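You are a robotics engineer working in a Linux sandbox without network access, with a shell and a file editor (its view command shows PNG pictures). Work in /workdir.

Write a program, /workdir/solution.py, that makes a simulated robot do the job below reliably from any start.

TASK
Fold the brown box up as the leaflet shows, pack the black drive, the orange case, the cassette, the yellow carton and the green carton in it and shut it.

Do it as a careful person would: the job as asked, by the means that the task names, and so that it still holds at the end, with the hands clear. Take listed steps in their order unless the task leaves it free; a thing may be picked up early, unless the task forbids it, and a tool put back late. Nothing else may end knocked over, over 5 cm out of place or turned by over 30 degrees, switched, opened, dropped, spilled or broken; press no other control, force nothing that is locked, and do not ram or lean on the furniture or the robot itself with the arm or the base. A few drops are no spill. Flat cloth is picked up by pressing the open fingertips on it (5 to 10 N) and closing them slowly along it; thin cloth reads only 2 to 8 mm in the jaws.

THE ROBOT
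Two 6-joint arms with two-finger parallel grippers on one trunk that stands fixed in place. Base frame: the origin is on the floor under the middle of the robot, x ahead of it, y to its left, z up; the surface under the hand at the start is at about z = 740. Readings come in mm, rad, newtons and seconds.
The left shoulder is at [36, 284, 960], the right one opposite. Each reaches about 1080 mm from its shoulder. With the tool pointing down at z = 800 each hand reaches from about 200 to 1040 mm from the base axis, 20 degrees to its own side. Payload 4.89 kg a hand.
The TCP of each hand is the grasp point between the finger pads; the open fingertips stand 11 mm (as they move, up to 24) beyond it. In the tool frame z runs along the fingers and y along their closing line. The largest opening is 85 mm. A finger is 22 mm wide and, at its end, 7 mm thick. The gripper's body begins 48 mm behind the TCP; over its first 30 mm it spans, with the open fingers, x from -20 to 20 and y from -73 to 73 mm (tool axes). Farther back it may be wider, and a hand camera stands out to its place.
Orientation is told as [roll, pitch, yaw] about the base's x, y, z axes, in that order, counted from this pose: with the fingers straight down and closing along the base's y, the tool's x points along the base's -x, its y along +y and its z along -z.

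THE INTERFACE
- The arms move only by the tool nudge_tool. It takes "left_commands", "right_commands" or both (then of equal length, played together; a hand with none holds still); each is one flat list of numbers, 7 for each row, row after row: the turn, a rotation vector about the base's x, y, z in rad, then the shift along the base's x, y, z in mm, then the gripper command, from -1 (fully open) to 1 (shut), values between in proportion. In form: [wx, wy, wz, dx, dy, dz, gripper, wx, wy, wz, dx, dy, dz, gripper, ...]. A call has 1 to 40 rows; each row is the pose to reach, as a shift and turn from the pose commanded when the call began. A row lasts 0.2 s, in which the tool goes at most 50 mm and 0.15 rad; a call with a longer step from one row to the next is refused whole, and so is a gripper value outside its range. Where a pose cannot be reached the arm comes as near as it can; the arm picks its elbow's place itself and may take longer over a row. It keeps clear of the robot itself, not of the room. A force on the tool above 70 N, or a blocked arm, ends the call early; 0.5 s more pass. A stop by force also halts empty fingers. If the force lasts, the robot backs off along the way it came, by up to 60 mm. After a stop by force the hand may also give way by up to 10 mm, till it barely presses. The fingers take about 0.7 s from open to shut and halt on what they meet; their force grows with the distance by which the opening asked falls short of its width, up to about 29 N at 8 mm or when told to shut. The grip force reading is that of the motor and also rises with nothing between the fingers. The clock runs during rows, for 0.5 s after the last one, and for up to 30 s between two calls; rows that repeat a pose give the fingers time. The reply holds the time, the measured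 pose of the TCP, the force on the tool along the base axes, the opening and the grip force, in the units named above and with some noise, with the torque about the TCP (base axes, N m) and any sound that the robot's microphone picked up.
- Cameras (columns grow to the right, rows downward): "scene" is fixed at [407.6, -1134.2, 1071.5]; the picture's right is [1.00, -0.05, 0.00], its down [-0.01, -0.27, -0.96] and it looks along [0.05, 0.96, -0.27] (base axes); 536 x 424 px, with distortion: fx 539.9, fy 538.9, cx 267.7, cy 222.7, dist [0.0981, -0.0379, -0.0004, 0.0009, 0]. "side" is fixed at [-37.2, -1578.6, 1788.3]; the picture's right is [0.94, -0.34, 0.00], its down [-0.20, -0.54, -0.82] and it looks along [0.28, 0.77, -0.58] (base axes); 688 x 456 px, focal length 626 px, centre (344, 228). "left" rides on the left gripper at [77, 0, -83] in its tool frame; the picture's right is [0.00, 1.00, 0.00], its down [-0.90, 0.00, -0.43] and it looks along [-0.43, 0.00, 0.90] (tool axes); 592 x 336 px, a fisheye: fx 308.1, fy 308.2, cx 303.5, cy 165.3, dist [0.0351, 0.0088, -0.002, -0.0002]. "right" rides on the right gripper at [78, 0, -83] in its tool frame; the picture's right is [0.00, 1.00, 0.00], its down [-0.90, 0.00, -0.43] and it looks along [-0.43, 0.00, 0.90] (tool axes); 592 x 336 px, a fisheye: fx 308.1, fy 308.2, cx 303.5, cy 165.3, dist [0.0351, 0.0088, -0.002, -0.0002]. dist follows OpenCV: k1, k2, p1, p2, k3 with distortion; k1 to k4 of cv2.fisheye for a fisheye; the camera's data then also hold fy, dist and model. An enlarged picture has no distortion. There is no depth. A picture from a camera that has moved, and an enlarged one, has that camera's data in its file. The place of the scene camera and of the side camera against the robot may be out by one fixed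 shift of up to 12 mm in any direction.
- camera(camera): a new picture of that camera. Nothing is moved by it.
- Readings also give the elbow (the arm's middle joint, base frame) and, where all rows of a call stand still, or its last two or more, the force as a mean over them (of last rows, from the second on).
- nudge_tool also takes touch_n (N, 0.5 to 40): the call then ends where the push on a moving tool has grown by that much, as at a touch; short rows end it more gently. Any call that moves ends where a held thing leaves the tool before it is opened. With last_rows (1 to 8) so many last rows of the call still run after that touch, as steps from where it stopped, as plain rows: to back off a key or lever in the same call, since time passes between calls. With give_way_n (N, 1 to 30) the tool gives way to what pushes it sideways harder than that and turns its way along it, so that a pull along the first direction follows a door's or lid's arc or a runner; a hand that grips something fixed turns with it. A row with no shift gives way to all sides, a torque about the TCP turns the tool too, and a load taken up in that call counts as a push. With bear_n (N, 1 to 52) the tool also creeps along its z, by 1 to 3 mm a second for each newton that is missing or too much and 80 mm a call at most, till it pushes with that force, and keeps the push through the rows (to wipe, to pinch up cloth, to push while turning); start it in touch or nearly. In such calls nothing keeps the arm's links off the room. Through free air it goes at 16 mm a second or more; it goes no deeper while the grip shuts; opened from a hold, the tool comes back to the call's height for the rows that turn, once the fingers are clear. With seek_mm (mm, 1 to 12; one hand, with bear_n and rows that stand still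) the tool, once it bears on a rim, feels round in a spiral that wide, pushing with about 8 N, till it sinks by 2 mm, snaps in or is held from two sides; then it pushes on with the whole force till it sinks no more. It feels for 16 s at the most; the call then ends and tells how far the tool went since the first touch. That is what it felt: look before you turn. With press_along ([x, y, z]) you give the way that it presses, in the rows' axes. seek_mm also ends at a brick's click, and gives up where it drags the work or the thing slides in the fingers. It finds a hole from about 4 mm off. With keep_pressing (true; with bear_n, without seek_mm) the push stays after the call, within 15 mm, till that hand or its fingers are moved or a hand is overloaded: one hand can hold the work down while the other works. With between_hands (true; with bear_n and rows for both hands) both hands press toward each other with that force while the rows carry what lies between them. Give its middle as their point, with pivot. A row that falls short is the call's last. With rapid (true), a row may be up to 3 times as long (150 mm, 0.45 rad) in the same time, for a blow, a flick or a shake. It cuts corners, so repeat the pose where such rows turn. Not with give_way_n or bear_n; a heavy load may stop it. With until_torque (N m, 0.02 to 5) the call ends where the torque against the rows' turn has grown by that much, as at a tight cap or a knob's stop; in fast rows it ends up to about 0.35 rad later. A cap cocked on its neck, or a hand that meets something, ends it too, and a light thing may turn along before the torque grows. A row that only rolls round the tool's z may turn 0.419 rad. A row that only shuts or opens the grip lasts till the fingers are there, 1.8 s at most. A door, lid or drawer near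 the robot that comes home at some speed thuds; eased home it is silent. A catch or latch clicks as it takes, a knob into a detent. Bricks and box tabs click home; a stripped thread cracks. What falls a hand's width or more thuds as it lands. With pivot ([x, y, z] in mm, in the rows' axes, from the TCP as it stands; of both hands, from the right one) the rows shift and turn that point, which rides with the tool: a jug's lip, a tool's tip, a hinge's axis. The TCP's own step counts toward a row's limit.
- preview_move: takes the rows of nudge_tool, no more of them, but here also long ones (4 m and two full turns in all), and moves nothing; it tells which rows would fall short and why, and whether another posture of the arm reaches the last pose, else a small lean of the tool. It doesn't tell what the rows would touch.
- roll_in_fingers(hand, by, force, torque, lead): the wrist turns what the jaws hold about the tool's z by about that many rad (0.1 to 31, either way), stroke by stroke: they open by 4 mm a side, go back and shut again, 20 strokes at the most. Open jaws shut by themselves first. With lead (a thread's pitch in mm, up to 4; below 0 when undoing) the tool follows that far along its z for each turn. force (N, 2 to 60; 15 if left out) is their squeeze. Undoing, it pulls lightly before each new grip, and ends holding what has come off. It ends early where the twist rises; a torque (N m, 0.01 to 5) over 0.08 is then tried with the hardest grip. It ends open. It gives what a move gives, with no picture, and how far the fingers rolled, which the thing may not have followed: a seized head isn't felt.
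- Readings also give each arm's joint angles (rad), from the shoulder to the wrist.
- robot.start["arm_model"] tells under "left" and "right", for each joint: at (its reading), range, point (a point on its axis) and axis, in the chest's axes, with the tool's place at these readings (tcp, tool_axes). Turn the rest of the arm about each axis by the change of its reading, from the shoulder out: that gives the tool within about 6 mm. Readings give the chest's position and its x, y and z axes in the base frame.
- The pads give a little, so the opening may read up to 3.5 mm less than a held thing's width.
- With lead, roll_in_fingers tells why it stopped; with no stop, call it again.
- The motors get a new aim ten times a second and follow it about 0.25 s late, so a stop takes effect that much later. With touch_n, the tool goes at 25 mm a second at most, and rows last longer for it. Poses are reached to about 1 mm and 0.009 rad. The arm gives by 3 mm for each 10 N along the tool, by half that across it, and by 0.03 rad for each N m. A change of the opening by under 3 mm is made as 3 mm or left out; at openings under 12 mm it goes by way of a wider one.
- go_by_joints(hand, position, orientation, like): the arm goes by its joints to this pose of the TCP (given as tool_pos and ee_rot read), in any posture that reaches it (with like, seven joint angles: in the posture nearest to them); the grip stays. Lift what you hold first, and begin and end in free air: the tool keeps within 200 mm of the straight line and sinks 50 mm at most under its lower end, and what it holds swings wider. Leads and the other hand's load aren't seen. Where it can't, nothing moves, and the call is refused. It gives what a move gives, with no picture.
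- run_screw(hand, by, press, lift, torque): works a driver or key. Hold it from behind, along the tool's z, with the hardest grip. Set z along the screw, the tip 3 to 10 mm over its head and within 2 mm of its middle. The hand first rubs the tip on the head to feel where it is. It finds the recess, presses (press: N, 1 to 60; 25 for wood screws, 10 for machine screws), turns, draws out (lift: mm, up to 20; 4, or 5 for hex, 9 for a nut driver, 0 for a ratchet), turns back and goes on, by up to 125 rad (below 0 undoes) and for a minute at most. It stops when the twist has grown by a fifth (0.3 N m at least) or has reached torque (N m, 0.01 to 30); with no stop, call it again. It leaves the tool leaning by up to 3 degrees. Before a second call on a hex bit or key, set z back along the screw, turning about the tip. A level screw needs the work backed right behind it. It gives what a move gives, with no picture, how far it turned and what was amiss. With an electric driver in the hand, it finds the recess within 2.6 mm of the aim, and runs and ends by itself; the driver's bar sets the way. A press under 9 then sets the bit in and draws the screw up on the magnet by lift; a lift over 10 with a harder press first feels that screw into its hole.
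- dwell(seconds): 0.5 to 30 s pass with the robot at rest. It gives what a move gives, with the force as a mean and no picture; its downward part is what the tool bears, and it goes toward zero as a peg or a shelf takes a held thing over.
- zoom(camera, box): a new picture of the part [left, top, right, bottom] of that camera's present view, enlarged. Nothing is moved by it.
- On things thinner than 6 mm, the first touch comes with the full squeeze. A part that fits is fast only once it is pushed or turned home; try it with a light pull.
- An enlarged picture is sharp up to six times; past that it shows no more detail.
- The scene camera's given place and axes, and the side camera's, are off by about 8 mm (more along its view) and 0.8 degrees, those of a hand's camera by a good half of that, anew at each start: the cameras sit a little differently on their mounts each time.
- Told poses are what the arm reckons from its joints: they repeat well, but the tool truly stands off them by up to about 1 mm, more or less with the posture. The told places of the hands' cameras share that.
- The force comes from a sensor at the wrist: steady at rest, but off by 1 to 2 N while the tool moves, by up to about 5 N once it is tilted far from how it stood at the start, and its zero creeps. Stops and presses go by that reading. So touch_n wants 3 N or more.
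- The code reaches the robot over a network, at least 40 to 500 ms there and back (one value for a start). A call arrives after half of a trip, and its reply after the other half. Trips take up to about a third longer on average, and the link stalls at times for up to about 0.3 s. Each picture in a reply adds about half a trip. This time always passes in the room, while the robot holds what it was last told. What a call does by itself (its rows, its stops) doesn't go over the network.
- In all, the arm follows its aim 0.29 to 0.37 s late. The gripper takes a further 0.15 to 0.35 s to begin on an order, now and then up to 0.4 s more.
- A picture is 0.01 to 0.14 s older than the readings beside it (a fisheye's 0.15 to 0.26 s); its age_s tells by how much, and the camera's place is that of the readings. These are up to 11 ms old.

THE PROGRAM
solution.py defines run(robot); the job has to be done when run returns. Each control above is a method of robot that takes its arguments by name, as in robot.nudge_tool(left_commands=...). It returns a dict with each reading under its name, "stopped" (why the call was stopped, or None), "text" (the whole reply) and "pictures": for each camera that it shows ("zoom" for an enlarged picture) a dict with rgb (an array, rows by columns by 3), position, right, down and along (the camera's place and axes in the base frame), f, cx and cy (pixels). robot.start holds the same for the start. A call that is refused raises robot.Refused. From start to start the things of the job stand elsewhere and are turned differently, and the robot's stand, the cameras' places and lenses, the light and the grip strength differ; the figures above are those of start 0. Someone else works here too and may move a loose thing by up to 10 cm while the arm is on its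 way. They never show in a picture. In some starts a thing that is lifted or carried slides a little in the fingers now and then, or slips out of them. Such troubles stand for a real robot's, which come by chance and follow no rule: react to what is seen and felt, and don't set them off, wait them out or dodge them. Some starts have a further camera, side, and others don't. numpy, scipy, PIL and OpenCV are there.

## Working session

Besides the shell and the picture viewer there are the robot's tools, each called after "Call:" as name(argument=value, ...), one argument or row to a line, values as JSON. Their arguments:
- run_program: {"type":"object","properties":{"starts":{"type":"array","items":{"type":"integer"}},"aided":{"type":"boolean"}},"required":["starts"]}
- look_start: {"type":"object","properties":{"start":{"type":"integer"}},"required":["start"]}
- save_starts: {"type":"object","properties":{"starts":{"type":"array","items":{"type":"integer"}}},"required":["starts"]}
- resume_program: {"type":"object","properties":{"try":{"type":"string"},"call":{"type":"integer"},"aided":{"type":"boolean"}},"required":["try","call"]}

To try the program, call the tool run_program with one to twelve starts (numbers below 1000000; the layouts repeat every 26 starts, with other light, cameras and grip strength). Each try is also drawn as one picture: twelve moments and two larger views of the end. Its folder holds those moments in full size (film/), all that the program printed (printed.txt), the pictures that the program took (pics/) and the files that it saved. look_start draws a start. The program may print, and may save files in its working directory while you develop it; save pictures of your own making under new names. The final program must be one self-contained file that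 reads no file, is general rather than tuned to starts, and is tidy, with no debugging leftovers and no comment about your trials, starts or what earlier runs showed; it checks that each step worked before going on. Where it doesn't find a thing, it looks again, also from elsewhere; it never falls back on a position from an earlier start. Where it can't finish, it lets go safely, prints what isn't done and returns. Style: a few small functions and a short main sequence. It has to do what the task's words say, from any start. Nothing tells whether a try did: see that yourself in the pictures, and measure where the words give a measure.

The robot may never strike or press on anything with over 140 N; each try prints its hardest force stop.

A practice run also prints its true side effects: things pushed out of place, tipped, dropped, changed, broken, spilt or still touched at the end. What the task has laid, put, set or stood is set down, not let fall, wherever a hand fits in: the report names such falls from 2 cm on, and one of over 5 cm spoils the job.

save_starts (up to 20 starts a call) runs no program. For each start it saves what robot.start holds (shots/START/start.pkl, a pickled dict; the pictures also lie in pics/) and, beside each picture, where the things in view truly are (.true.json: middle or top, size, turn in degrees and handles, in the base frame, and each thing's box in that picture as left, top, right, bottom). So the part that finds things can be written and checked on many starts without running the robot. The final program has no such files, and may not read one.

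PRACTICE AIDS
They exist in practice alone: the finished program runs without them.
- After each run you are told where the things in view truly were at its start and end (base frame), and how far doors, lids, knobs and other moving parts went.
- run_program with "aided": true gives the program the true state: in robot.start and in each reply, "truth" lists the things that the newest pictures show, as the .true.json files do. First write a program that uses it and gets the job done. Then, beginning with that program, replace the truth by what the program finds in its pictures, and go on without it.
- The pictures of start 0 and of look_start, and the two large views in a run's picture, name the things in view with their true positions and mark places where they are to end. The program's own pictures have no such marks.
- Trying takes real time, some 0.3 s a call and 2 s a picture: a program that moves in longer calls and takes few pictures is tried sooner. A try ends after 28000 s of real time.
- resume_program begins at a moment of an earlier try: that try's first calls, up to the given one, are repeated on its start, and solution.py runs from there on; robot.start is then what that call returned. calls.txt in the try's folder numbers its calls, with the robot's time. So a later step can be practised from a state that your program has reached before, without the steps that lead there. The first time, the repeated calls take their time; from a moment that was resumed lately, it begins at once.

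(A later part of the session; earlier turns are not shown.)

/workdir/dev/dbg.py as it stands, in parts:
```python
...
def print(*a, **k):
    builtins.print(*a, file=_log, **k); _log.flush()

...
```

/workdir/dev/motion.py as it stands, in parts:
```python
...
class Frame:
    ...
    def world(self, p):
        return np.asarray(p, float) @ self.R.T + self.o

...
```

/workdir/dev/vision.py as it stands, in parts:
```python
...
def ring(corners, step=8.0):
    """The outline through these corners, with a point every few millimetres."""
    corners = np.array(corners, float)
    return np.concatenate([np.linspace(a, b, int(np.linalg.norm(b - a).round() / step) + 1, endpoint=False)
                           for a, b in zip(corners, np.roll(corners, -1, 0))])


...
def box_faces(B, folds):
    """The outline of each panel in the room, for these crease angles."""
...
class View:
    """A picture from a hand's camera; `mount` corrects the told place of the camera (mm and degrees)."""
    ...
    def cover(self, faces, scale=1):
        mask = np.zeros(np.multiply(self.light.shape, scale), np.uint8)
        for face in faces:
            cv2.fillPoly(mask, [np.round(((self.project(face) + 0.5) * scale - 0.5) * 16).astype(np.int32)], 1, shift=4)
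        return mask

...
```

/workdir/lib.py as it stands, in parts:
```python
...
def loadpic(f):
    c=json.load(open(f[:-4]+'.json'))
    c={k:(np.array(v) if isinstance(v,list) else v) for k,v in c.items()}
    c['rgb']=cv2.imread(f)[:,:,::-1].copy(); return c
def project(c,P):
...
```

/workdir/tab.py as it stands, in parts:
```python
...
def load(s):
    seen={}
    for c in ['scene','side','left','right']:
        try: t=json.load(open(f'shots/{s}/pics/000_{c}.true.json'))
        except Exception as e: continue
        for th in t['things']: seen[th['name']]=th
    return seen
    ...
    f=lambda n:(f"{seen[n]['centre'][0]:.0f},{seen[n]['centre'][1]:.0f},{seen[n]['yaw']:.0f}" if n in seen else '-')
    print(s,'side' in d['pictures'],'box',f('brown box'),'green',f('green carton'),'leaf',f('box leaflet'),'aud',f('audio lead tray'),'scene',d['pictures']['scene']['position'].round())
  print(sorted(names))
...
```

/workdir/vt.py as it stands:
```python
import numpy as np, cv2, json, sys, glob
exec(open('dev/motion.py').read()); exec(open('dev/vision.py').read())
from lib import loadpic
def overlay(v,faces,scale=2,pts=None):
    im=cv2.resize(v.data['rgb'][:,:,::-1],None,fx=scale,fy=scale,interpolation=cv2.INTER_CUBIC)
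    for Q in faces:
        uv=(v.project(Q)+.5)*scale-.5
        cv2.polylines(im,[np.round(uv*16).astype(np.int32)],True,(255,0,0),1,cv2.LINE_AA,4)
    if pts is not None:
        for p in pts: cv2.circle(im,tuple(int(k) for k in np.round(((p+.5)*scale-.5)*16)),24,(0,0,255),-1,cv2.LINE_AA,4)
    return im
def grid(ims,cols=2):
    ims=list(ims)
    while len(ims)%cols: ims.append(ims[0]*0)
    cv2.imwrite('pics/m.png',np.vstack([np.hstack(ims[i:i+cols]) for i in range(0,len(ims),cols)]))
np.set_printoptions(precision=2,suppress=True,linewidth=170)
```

```bash
cd /workdir
python3 - <<'EOF'
exec(open('vt.py').read())
import tab
names=set()
for s in range(26):
    t=tab.load(s); names|=set(t)
print([n for n in names if 'brown' not in n and 'audio' not in n])
print(tab.load(0)['box leaflet'])
ims=[]
for s in range(26):
    t=tab.load(s); b=t['brown box']; B=Frame(*b['centre'][:2],b['yaw']%360-180)
    im=np.full((230,300,3),255,np.uint8); px=lambda P:np.round(np.stack([(500-P[:,1])/4.5,(1000-P[:,0])/4.5],1)).astype(np.int32)
    for f in box_faces(B,{}): cv2.fillPoly(im,[px(f)],(80,130,190))
    for n,o in t.items():
        if 'size' in o and 'brown' not in n and 'plug' not in n:
            F=Frame(*o['centre'][:2],o['yaw']); a,c=o['size'][0]/2,o['size'][1]/2
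            cv2.polylines(im,[px(F.world([[a,c,0],[a,-c,0],[-a,-c,0],[-a,c,0]]))],True,(0,0,0))
    if 'audio lead tray' in t:
        e=t['audio lead tray']['centre'][0]-450; cv2.polylines(im,[px(np.array([[e,500],[e,-900]]))],False,(255,0,0))
    cv2.putText(im,str(s),(3,15),0,.5,(0,0,255)); im[-1]=0; im[:,-1]=0; ims.append(im)
grid(ims,6)
EOF
```

```text
['orange case', 'cassette', 'box leaflet', 'green carton', 'rushes tray', 'yellow carton', 'black drive']
{'name': 'box leaflet', 'centre': [735.0, -479.0, 873.0], 'size': [420.0, 193.0, 265.0], 'yaw': -84.0, 'tilt': 0, 'foot_top_z': [740.0, 1005.0], 'box': [-57, 23, 508, 368]}
```

View /workdir/pics/m.png

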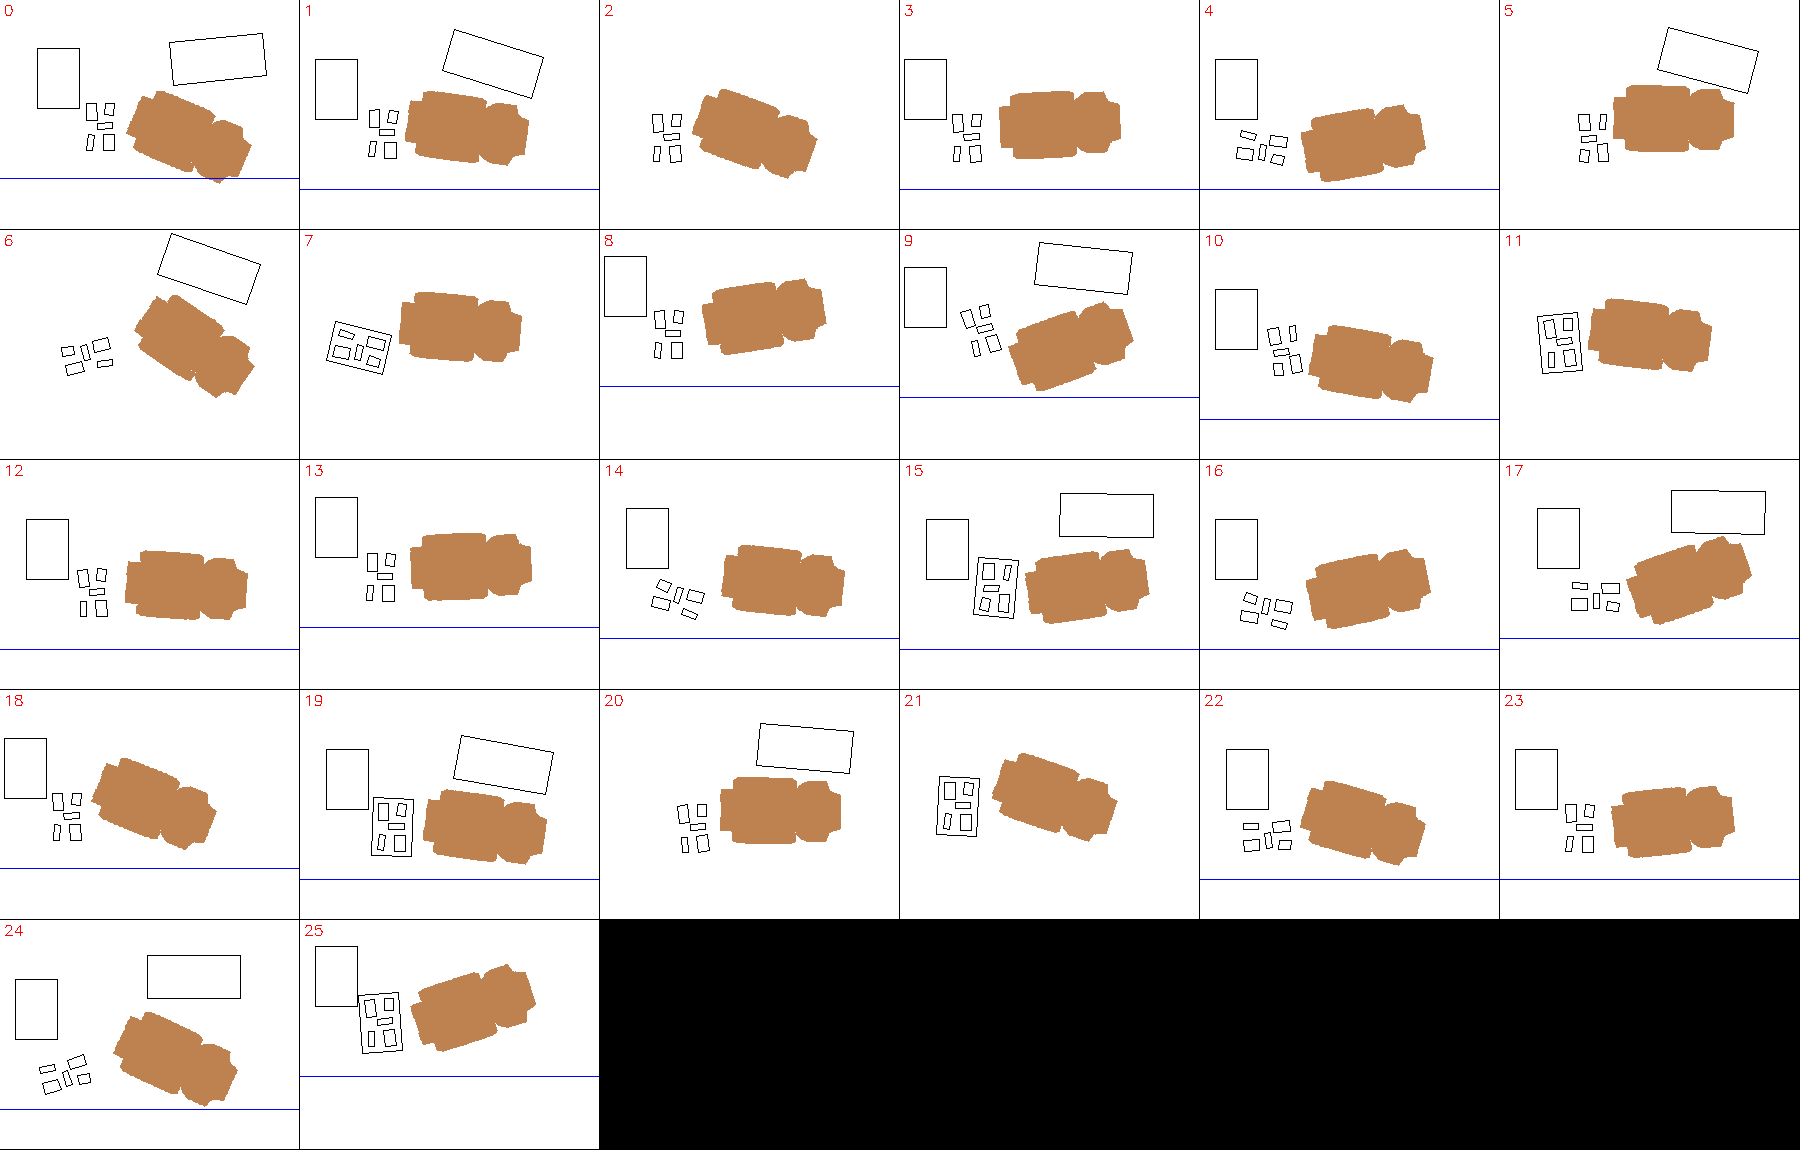

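```bash
cd /workdir; cut -c1-210 runs/017_start7/log.txt | sed -n '1,200p' | sed -e 's/ | box.*tilt 0//' | tail -52; echo; cut -c1-200 runs/018_start7/log.txt;  cut -c1-200 runs/020_start7/log.txt
```

```text
touch t=14.8 R tip[-109.5, -40.5, 2.1] F[-0.4, -0.0, 0.2] g85.0  STOP 9 (right hand): the force on the tool changed by as much as 
push t=18.3 L tip[2.4, 34.5, 5.9] F[-3.1, 2.2, 33.3] g0.0 R tip[-100.7, -41.1, 0.8] F[-11.2, -3.3, 2.5] g85.0 
arc t=22.0 L tip[3.0, 34.5, 5.9] F[-0.0, 1.3, 34.4] g0.0 R tip[-66.9, -41.0, 48.6] F[-8.4, -2.8, 8.9] g85.0 rs=70
off t=23.6 L tip[2.9, 34.5, 5.9] F[-0.5, 1.4, 34.3] g0.0 R tip[-96.9, -40.2, 42.4] F[0.0, -0.2, 0.0] g85.0 rs=33
over t=34.0 L tip[-0.4, 34.4, 5.8] F[0.1, 0.9, 34.4] g0.0 R tip[-37.9, -40.4, 23.8] F[-6.5, -3.5, 11.0] g40.0 rs=156 rbe=-63 rfe=-63
back t=36.2 L tip[-0.4, 34.4, 5.8] F[-0.5, 1.4, 35.2] g0.0 R tip[-93.8, -40.3, 45.3] F[-0.3, -0.2, -0.1] g39.6 rs=90 rbe=-32 rfe=-32
touch t=43.2 R tip[110.6, -40.0, 0.9] F[-0.4, -0.0, 3.5] g85.0 rs=90 rfe=-32
push t=46.7 L tip[-0.9, 34.2, 5.8] F[-1.6, 1.1, 35.4] g0.0 R tip[102.9, -40.5, 1.1] F[11.3, -0.2, 0.4] g85.0 ls=1 rs=90 rfe=-32
arc t=50.4 L tip[-1.2, 34.1, 6.0] F[-2.2, 1.3, 34.9] g0.0 R tip[70.9, -40.5, 47.9] F[6.5, -2.3, 6.0] g85.0 ls=68 rs=90 rfe=-32
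off t=52.0 L tip[-1.2, 34.1, 6.0] F[-2.7, 1.1, 35.7] g0.0 R tip[99.2, -40.2, 40.0] F[-0.4, 0.5, -0.4] g85.0 ls=32 rs=90 rfe=-32
over t=62.4 L tip[-0.8, 34.2, 6.0] F[-1.8, 1.1, 35.0] g0.0 R tip[40.5, -39.8, 25.6] F[6.3, -0.2, 11.6] g40.7 ls=152 lbe=-48 lfe=-49 rs=90 rfe=-32
back t=64.5 L tip[-0.8, 34.1, 6.0] F[-2.1, 0.6, 35.5] g0.0 R tip[93.3, -39.5, 45.2] F[-0.3, 0.9, 0.2] g40.0 ls=87 lbe=-22 rs=90 lfe=-22 rfe=-32
  snap sides bw=0 rs=90 ls=87 lbe=-22 rbe=-32 fw=0 wt=-0 iw=-0 lid=-0
swept t=79.3 L tip[-66.9, 109.1, 23.6] F[-1.4, 1.0, 0.3] g0.0 rfe=67 rs=92 ls=87 rbe=-32 lbe=-22
opened t=82.1 L tip[-94.6, 108.6, 22.5] F[0.4, 0.9, -0.1] g55.9 rfe=69 rs=90 ls=87 lbe=-22 rbe=-32
pushed t=83.8 L tip[-94.0, 55.1, 22.5] F[0.8, 0.5, 0.8] g56.4 rfe=142 rs=88 ls=87 lbe=-22 rbe=-32
squeezed t=90.6 L tip[-86.2, 55.6, 22.5] F[0.1, -0.0, -1.2] g25.5 rfe=150 rs=88 ls=87 lbe=-22 rbe=-32
off t=92.9 L tip[-93.8, 117.8, 100.9] F[-0.5, -0.3, -0.9] g56.4 rfe=87 rs=85 ls=87 lbe=-22 rbe=-32
swept t=98.0 L tip[66.0, 108.5, 22.2] F[1.9, 0.5, -0.9] g0.0 lfe=70 ls=92 rs=85 lbe=-22 rbe=-32
opened t=99.9 L tip[94.1, 108.5, 22.5] F[-0.1, 0.8, -0.4] g55.9 lfe=72 rs=85 ls=88 lbe=-22 rbe=-32
pushed t=101.7 L tip[93.4, 55.8, 22.3] F[0.1, 1.8, 0.4] g55.9 lfe=142 ls=86 rs=85 lbe=-22 rbe=-32 rfe=87
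squeezed t=108.4 L tip[87.1, 55.7, 22.6] F[0.5, 0.2, -1.3] g24.8 lfe=152 ls=88 rs=85 lbe=-22 rbe=-32 rfe=87
off t=110.7 L tip[94.0, 117.8, 100.7] F[0.5, -0.6, -0.7] g55.9 lfe=88 rs=85 ls=85 lbe=-22 rbe=-32 rfe=87
  snap ears bw=0 rs=85 ls=85 lbe=-22 rbe=-32 rfe=87 lfe=88 fw=-0 iw=-0
touch t=119.5 L tip[-0.3, 155.9, 2.6] F[0.3, 1.1, 1.1] g85.0 lfe=88 rfe=87 rs=85 ls=85 lbe=-22 STOP 9 (left hand): the force on the tool changed by as much as w
push t=123.0 L tip[0.4, 149.5, 2.0] F[0.4, 11.7, 0.2] g85.0 R tip[0.1, -33.9, 4.6] F[-4.0, -1.3, 34.8] g0.0 lfe=88 rfe=87 rs=85 ls=85 lbe=-22
arc t=126.8 L tip[0.7, 114.2, 51.5] F[1.7, 5.1, 5.7] g85.0 R tip[0.3, -34.2, 4.6] F[-3.1, -2.7, 34.1] g0.0 iw=51 wt=22 lfe=88 rfe=87 rs=85 ls=85 lbe=-22
off t=128.3 L tip[-0.2, 145.3, 44.8] F[0.8, -1.0, -0.4] g84.9 R tip[0.3, -34.2, 4.6] F[-3.3, -3.2, 34.7] g0.0 iw=22 wt=6 lfe=88 rfe=87 rs=85 ls=85 lbe=-22
  shot prised iw=22 wt=6 fw=-0 bw=0 lfe=88 rfe=87 rs=85 ls=85 lbe=-22
behind t=130.4 L tip[0.4, 175.2, 13.9] F[0.1, -0.2, 0.6] g49.9 iw=22 wt=6 rs=85 ls=85 rfe=87 lfe=88 lbe=-22
upright t=132.4 L tip[0.7, 130.9, 30.4] F[0.7, 2.6, 1.0] g30.8 iw=66 wt=20 fw=2 rfe=87 lfe=88 rs=85 ls=85 lbe=-22
pinched t=134.5 L tip[0.5, 143.6, 29.9] F[0.4, 2.7, 1.2] g3.2 iw=68 wt=19 fw=3 rfe=87 lfe=88 rs=85 ls=85 lbe=-22
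wall 30 t=136.0 L tip[0.3, 135.1, 55.1] F[0.6, 1.7, -1.6] g3.2 iw=46 wt=13 fw=31 rfe=87 lfe=88 rs=85 ls=85 lbe=-22
wall 60 t=137.6 L tip[-0.2, 114.9, 74.3] F[-0.2, 3.7, -2.0] g3.2 iw=24 wt=7 fw=59 rfe=87 lfe=88 rs=85 ls=85 lbe=-22
wall 90 t=139.1 L tip[-0.1, 88.5, 82.1] F[-1.7, 4.0, -4.1] g3.2 iw=1 wt=3 fw=87 rfe=89 lfe=89 rs=85 ls=85 lbe=-22
  shot wall iw=0 wt=3 bw=0 fw=88 rfe=89 lfe=89 rs=85 ls=85 lbe=-22
opened t=141.3 L tip[0.6, 73.4, 83.6] F[-0.7, 1.4, 0.4] g29.9 iw=23 wt=9 fw=78 lfe=88 rfe=88 rs=85 ls=85 lbe=-22
bend 45 t=142.8 L tip[-0.0, 47.4, 82.8] F[0.2, 2.8, 1.0] g29.9 iw=31 wt=12 fw=90 rs=85 ls=85 rfe=91 lfe=91 lbe=-22
bend 92 t=144.3 L tip[0.6, 31.6, 60.1] F[0.7, 5.9, 8.3] g30.4 iw=64 wt=25 fw=91 lfe=93 rfe=93 rs=85 ls=85 lbe=-22
  shot b90 iw=64 wt=25 bw=0 fw=91 lfe=93 rfe=93 rs=85 ls=85 lbe=-22
closed t=146.7 L tip[0.7, 44.9, 58.3] F[1.5, -0.6, 3.3] g0.0 iw=71 wt=25 fw=86 lfe=89 rfe=89 rs=85 ls=85 lbe=-22
open t=148.8 L tip[0.4, 73.2, 58.2] F[1.5, -0.5, 2.7] g56.8 iw=90 fw=32 wt=21 rfe=85 lfe=85 rs=86 ls=86 lbe=-22
bend 110 t=150.6 L tip[0.5, 71.1, 48.7] F[0.3, 1.9, 8.5] g48.3 iw=106 fw=33 wt=21 lfe=89 rfe=89 rs=90 ls=90 lbe=-22
bend 130 t=152.3 L tip[1.0, 70.9, 34.8] F[0.8, 1.5, 4.0] g36.8 iw=128 fw=36 wt=22 lfe=103 rfe=104 rs=86 ls=86 lbe=-22
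  shot b130 iw=128 fw=36 wt=22 lfe=103 bw=0 rfe=104 rs=86 ls=86 lbe=-22
bend 150 t=154.5 L tip[0.9, 74.9, 23.6] F[1.6, -0.6, 3.1] g28.1 iw=143 fw=32 wt=21 lfe=92 rfe=92 rs=86 ls=85 lbe=-22
bend 165 t=156.1 L tip[0.2, 79.1, 19.4] F[0.1, -1.6, 1.2] g18.9 iw=148 fw=30 wt=20 rfe=90 lfe=90 rs=86 ls=85 lbe=-22
bend 180 t=157.6 L tip[0.2, 83.9, 16.2] F[0.6, -2.5, 1.1] g9.9 iw=153 fw=31 wt=19 rfe=88 lfe=88 rs=86 ls=85 lbe=-22
  shot b180 iw=153 fw=31 wt=19 rfe=88 lfe=88 bw=0 rs=86 ls=85 lbe=-22
end t=162.5 L tip[-0.2, 83.2, 117.0] F[0.8, 0.7, -0.2] g29.9 R tip[0.9, -34.2, 5.0] F[-1.2, -1.2, 34.2] g0.0 iw=90 rs=86 ls=85 wt=11 fw=37 lbe=-22 rbe=-32 rfe=87
  shot end bw=0 iw=90 rs=86 ls=85 wt=11 fw=37 lbe=-22 rbe=-32 rfe=87

behind t=165.4 L tip[0.3, 96.6, 27.6] F[-0.1, 0.6, -1.3] g85.0 iw=90 fw=37 wt=11 rfe=87 lfe=88 rs=86 ls=85 lbe=-22
upright t=167.6 L tip[0.2, 51.5, 59.3] F[0.6, 3.7, -3.6] g85.0 iw=90 wt=11 fw=88 rfe=89 lfe=89 rs=86 ls=85 lbe=-22
over t=169.5 L tip[0.3, 65.6, 51.6] F[0.3, 1.4, -3.2] g52.0 wt=11 iw=90 fw=88 rfe=89 lfe=89 rs=86 ls=85 lbe=-22
  shot over wt=11 iw=90 fw=88 bw=0 rfe=89 lfe=89 rs=86 ls=85 lbe=-22 | box [572.0, -147.0, 741.0] 176.0 tilt 0
in 48 t=171.9 L tip[0.6, 68.5, 42.1] F[1.5, 1.9, 0.5] g42.3 wt=12 iw=96 fw=88 rfe=89 lfe=89 rs=86 ls=85 lbe=-22
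in 54 t=174.5 L tip[0.2, 71.4, 34.5] F[1.0, 1.8, 2.4] g35.6 wt=12 iw=114 fw=88 rfe=89 lfe=89 rs=86 ls=85 lbe=-22
in 63 t=176.2 L tip[0.5, 75.0, 29.0] F[0.6, 1.3, 6.8] g24.8 wt=20 iw=125 fw=90 rfe=90 lfe=90 rs=86 ls=86 lbe=-22
in 71 t=178.3 L tip[0.8, 77.6, 25.2] F[-1.0, -1.5, 8.0] g20.5 wt=31 iw=126 fw=90 rfe=90 lfe=90 rs=87 ls=87 lbe=-22
in 78.5 t=180.4 L tip[0.6, 81.0, 22.6] F[-0.1, -2.1, 4.8] g13.1 wt=47 iw=124 fw=90 rfe=90 lfe=90 rs=87 ls=87 lbe=-22
  shot in wt=49 iw=124 fw=90 rfe=90 lfe=90 bw=0 rs=87 ls=87 lbe=-22 | box [572.0, -147.0, 741.0] 176.0 tilt 0
squeeze t=183.2 L tip[0.7, 83.1, 21.1] F[0.8, 1.4, 3.4] g9.2 wt=57 iw=122 fw=91 rfe=90 lfe=90 rs=88 ls=88 lbe=-22
down t=185.2 L tip[0.8, 83.0, 21.0] F[-2.1, 2.4, 16.6] g9.2 wt=58 iw=121 fw=90 rfe=90 lfe=90 rs=88 ls=88 lbe=-22
  shot down wt=58 iw=121 fw=90 rfe=90 lfe=90 bw=0 rs=88 ls=88 lbe=-22 | box [573.0, -147.0, 741.0] 176.0 tilt 0
open t=187.4 L tip[0.6, 82.3, 17.4] F[-0.2, -1.6, 1.1] g29.9 iw=119 wt=42 fw=90 rfe=90 lfe=90 rs=88 ls=88 lbe=-22
end t=189.7 L tip[0.4, 83.3, 117.8] F[1.1, 0.6, -0.7] g29.9 R tip[-0.4, -33.1, 4.9] F[-1.0, -1.1, 33.9] g0.0 iw=88 wt=29 rs=88 ls=88 fw=52 lbe=-22 rbe=-32 rfe=87
  shot end bw=0 iw=88 wt=29 rs=88 ls=88 fw=52 lbe=-22 rbe=-32 rfe=87 | box [573.0, -147.0, 741.0] 176.0 tilt 0
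above t=185.3 L tip[0.9, 84.7, 19.4] F[-1.4, 5.2, 0.1] g10.8 R tip[81.5, 80.9, 69.3] F[3.2, -5.1, 1.6] g0.0 wt=55 iw=121 fw=90 lfe=90 rfe=90 ls=88 rs=88 lbe=-22
press 20 t=188.0 L tip[0.6, 83.0, 19.4] F[-2.5, 4.4, 0.2] g10.3 R tip[81.6, 83.3, 55.7] F[2.2, -5.1, 13.3] g0.0 wt=57 iw=120 fw=90 lfe=90 rfe=90 ls=88 rs=88 lbe=-22 bw=-1
press 35 t=189.8 L tip[0.6, 83.3, 19.4] F[-0.3, 2.8, -0.7] g9.9 R tip[81.7, 82.8, 54.1] F[-2.9, -4.4, 28.8] g0.0 wt=81 iw=99 fw=90 lfe=90 rfe=90 ls=89 rs=89 lbe=-22 STOP 5 (left hand): the held thing 
press 48 t=192.6 L tip[0.7, 83.4, 19.4] F[2.3, 0.7, -1.6] g9.9 R tip[82.2, 83.3, 52.0] F[-8.5, -3.5, 38.4] g0.0 wt=95 fw=90 iw=86 lfe=90 rfe=90 ls=90 rs=90 lbe=-22 bw=-1
  shot pressed wt=95 fw=90 iw=86 lfe=90 rfe=90 ls=90 rs=90 lbe=-22 bw=-1 | box [575.0, -147.0, 743.0] 177.0 tilt 1
squeeze t=195.7 L tip[1.1, 83.7, 19.5] F[4.1, 0.8, -0.5] g9.7 R tip[82.6, 83.3, 52.0] F[-10.4, -3.7, 49.1] g0.0 wt=95 fw=90 iw=86 lfe=90 rfe=90 ls=90 rs=90 lbe=-22 bw=-1
t: 195.7
left_tool_pos: [578.8, -63.5, 784.0]
left_ee_rot: [-0.002, -0.004, -0.064]
left_contact_for _grip_force: 30.5
right_joint angles: [0.182, 0.632, 0.0, 1.735, 2.489, 1.176, -1.302]
right_elbow: [306.0, -367.9, 1303.2]
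left joints allow a turn about the tool's z of: [3.491, -2.443]
chest position: [-0.9, 0.1, 959.9]
chest axes: [[1.0, 0.0, 0.0012], [0.0, 1.0, -0.0001], [-0.0012, 0.0001, 1.0]]
  shot squeezed wt=95 fw=90 iw=86 lfe=90 rfe=90 ls=90 rs=90 lbe=-22 bw=-1 | box [576.0, -147.0, 742.0] 177.0 tilt 0
open t=199.4 L tip[1.3, 83.4, 20.0] F[0.1, 0.2, -0.2] g30.4 R tip[83.0, 83.7, 51.7] F[-8.9, -3.0, 48.4] g0.0 wt=95 fw=90 iw=86 lfe=90 rfe=90 ls=90 rs=90 lbe=-22 bw=-1
end t=203.0 L tip[1.1, 83.0, 119.9] F[-0.2, -0.4, -0.1] g30.4 R tip[82.0, 82.9, 60.2] F[1.0, -0.0, -0.3] g0.0 lfe=90 wt=93 ls=90 iw=86 fw=90 rfe=90 rs=90 lbe=-22
  shot end lfe=90 wt=93 ls=90 iw=86 fw=90 rfe=90 rs=90 lbe=-22 bw=-0 | box [576.0, -147.0, 742.0] 177.0 tilt 0
```

```bash
cd /workdir; ls runs/025_start1/pics; python3 - <<'EOF'
exec(open('vt.py').read())
ims=[]
for s in (1,2,8,25):
    for h in ('right','left'):
        fs=sorted(glob.glob(f'runs/025_start{s}/pics/*_{h}.png')); ims.append(cv2.imread(fs[1]))
grid(ims,2)
EOF
```

```text
000_left.json
000_left.png
000_right.json
000_right.png
000_scene.json
000_scene.png
000_side.json
000_side.png
003_left.json
003_left.png
006_right.json
006_right.png
008_right.json
008_right.png
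```

View /workdir/pics/m.png

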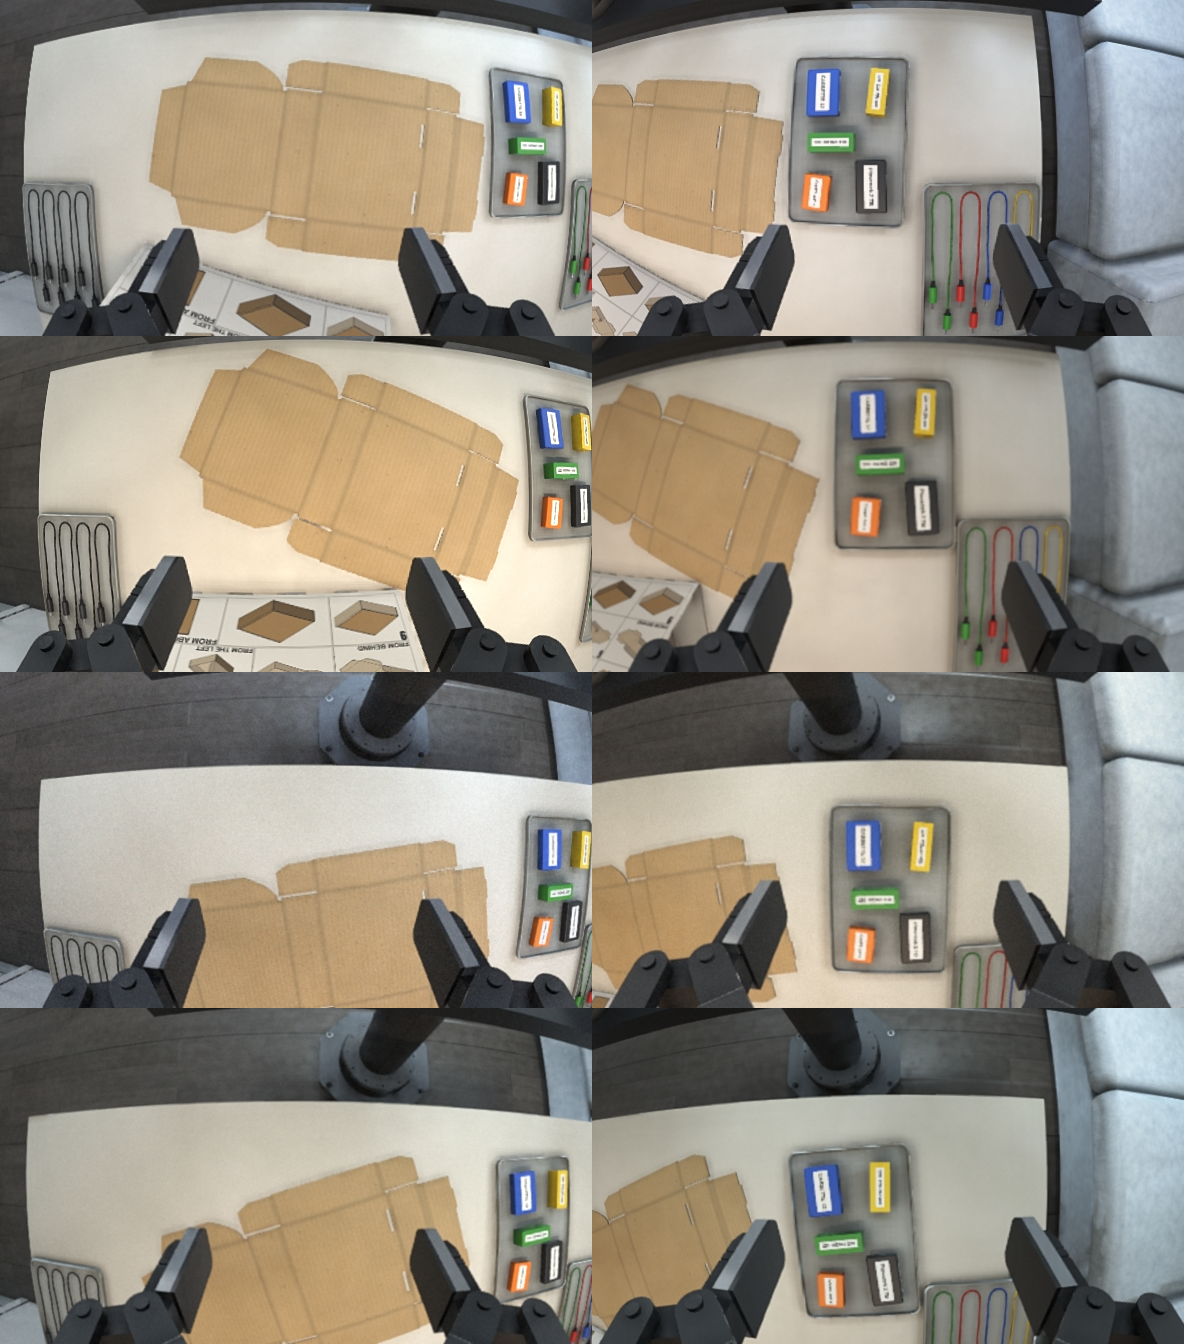

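```bash
cd /workdir; python3 - <<'EOF'
exec(open('vt.py').read())
import tab
from lib import project
S={}
for s in range(26):
    t=tab.load(s)
    for cam in ('left','right'):
        c=loadpic(f'shots/{s}/pics/000_{cam}.png'); v=View(c,np.zeros(6))
        rgb=v.rgb; br=v.light>np.percentile(v.light,60); w=rgb[br&(v.warm<np.percentile(v.warm[br],60))]; white=np.median(w,0)
        for n in ('black drive','orange case','cassette','yellow carton','green carton','brown box'):
            o=t[n]; F=Frame(*o['centre'][:2],o['yaw'],o['foot_top_z'][1]); a,b=o['size'][0]/2,o['size'][1]/2
            f=F.world(ring([[a,b,0],[a,-b,0],[-a,-b,0],[-a,b,0]])); uv=v.project(f)
            if uv.min()<3 or uv[:,0].max()>588 or uv[:,1].max()>225: continue
            px=rgb[v.cover([f])>0]/white
            sat=(px.max(1)-px.min(1))/px.sum(1)
            k=px.sum(1)<np.percentile(px.sum(1),30) if 'black' in n else sat>np.percentile(sat,70)
            m=np.median(px[k],0); S.setdefault(n,[]).append([*(m/m.sum()),m.mean()])
        S.setdefault('white',[]).append([*white,0])
for n,a in S.items():
    a=np.array(a); print(n,len(a),'min',a.min(0),'med',np.median(a,0),'max',a.max(0))
EOF
python3 - <<'EOF'
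import cv2,numpy as np,glob
fs=['runs/024_start7/pics/213_right.png','runs/024_start7/pics/224_left.png','runs/024_start7/pics/227_left.png',sorted(glob.glob('runs/021_start7/pics/*_right.png'))[-3]]
ims=[cv2.imread('/workdir/'+f) for f in fs]
cv2.imwrite('/workdir/pics/m.png',np.vstack([np.hstack(ims[:2]),np.hstack(ims[2:])]))
EOF
grep -h -o "stopped[^\"]*" runs/020_start7/printed.txt | head; grep -h STOP runs/02[2-4]*/log.txt | cut -c1-260
```

```text
white 52 min [146.18 152.01 142.6    0.  ] med [189.12 183.86 174.18   0.  ] max [254.2  253.27 240.21   0.  ]
orange case 18 min [0.5  0.3  0.12 0.58] med [0.55 0.3  0.15 0.71] max [0.58 0.32 0.19 0.83]
black drive 12 min [0.31 0.32 0.32 0.26] med [0.34 0.33 0.33 0.33] max [0.35 0.33 0.35 0.41]
cassette 5 min [0.17 0.27 0.53 0.57] med [0.18 0.27 0.55 0.58] max [0.2  0.27 0.56 0.66]
yellow carton 5 min [0.47 0.4  0.11 0.59] med [0.47 0.4  0.13 0.84] max [0.48 0.41 0.13 0.93]
green carton 12 min [0.25 0.46 0.24 0.48] med [0.27 0.48 0.25 0.52] max [0.28 0.5  0.27 0.58]
brown box 2 min [0.4  0.34 0.25 0.73] med [0.41 0.34 0.25 0.75] max [0.41 0.34 0.26 0.77]
up t=390.8 R tip[0.3, -91.5, 227.5] F[-2.5, 1.2, 0.0] g2.8 flap=48 lid=9 bw=78 STOP 5 (left hand): the arm was blocked (hand on the other arm); 
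theta 12 t=440.4 L tip[-35.7, 44.9, 69.8] F[1.7, 0.4, 1.0] g59.1 R tip[-34.8, -100.4, 36.7] F[-0.0, -0.8, -0.5] g0.0 flap=98 bw=88 lid=78 rlw=92 STOP 4 (left hand): the held thing left the tool; the commanded p
theta 8 t=441.9 L tip[-35.4, 46.4, 65.8] F[1.2, 1.0, 2.4] g57.5 R tip[-34.7, -100.7, 36.8] F[0.4, -1.1, -0.5] g0.0 bw=87 flap=92 lid=84 rlw=92 STOP 4 (left hand): the held thing left the tool; the commanded p
```

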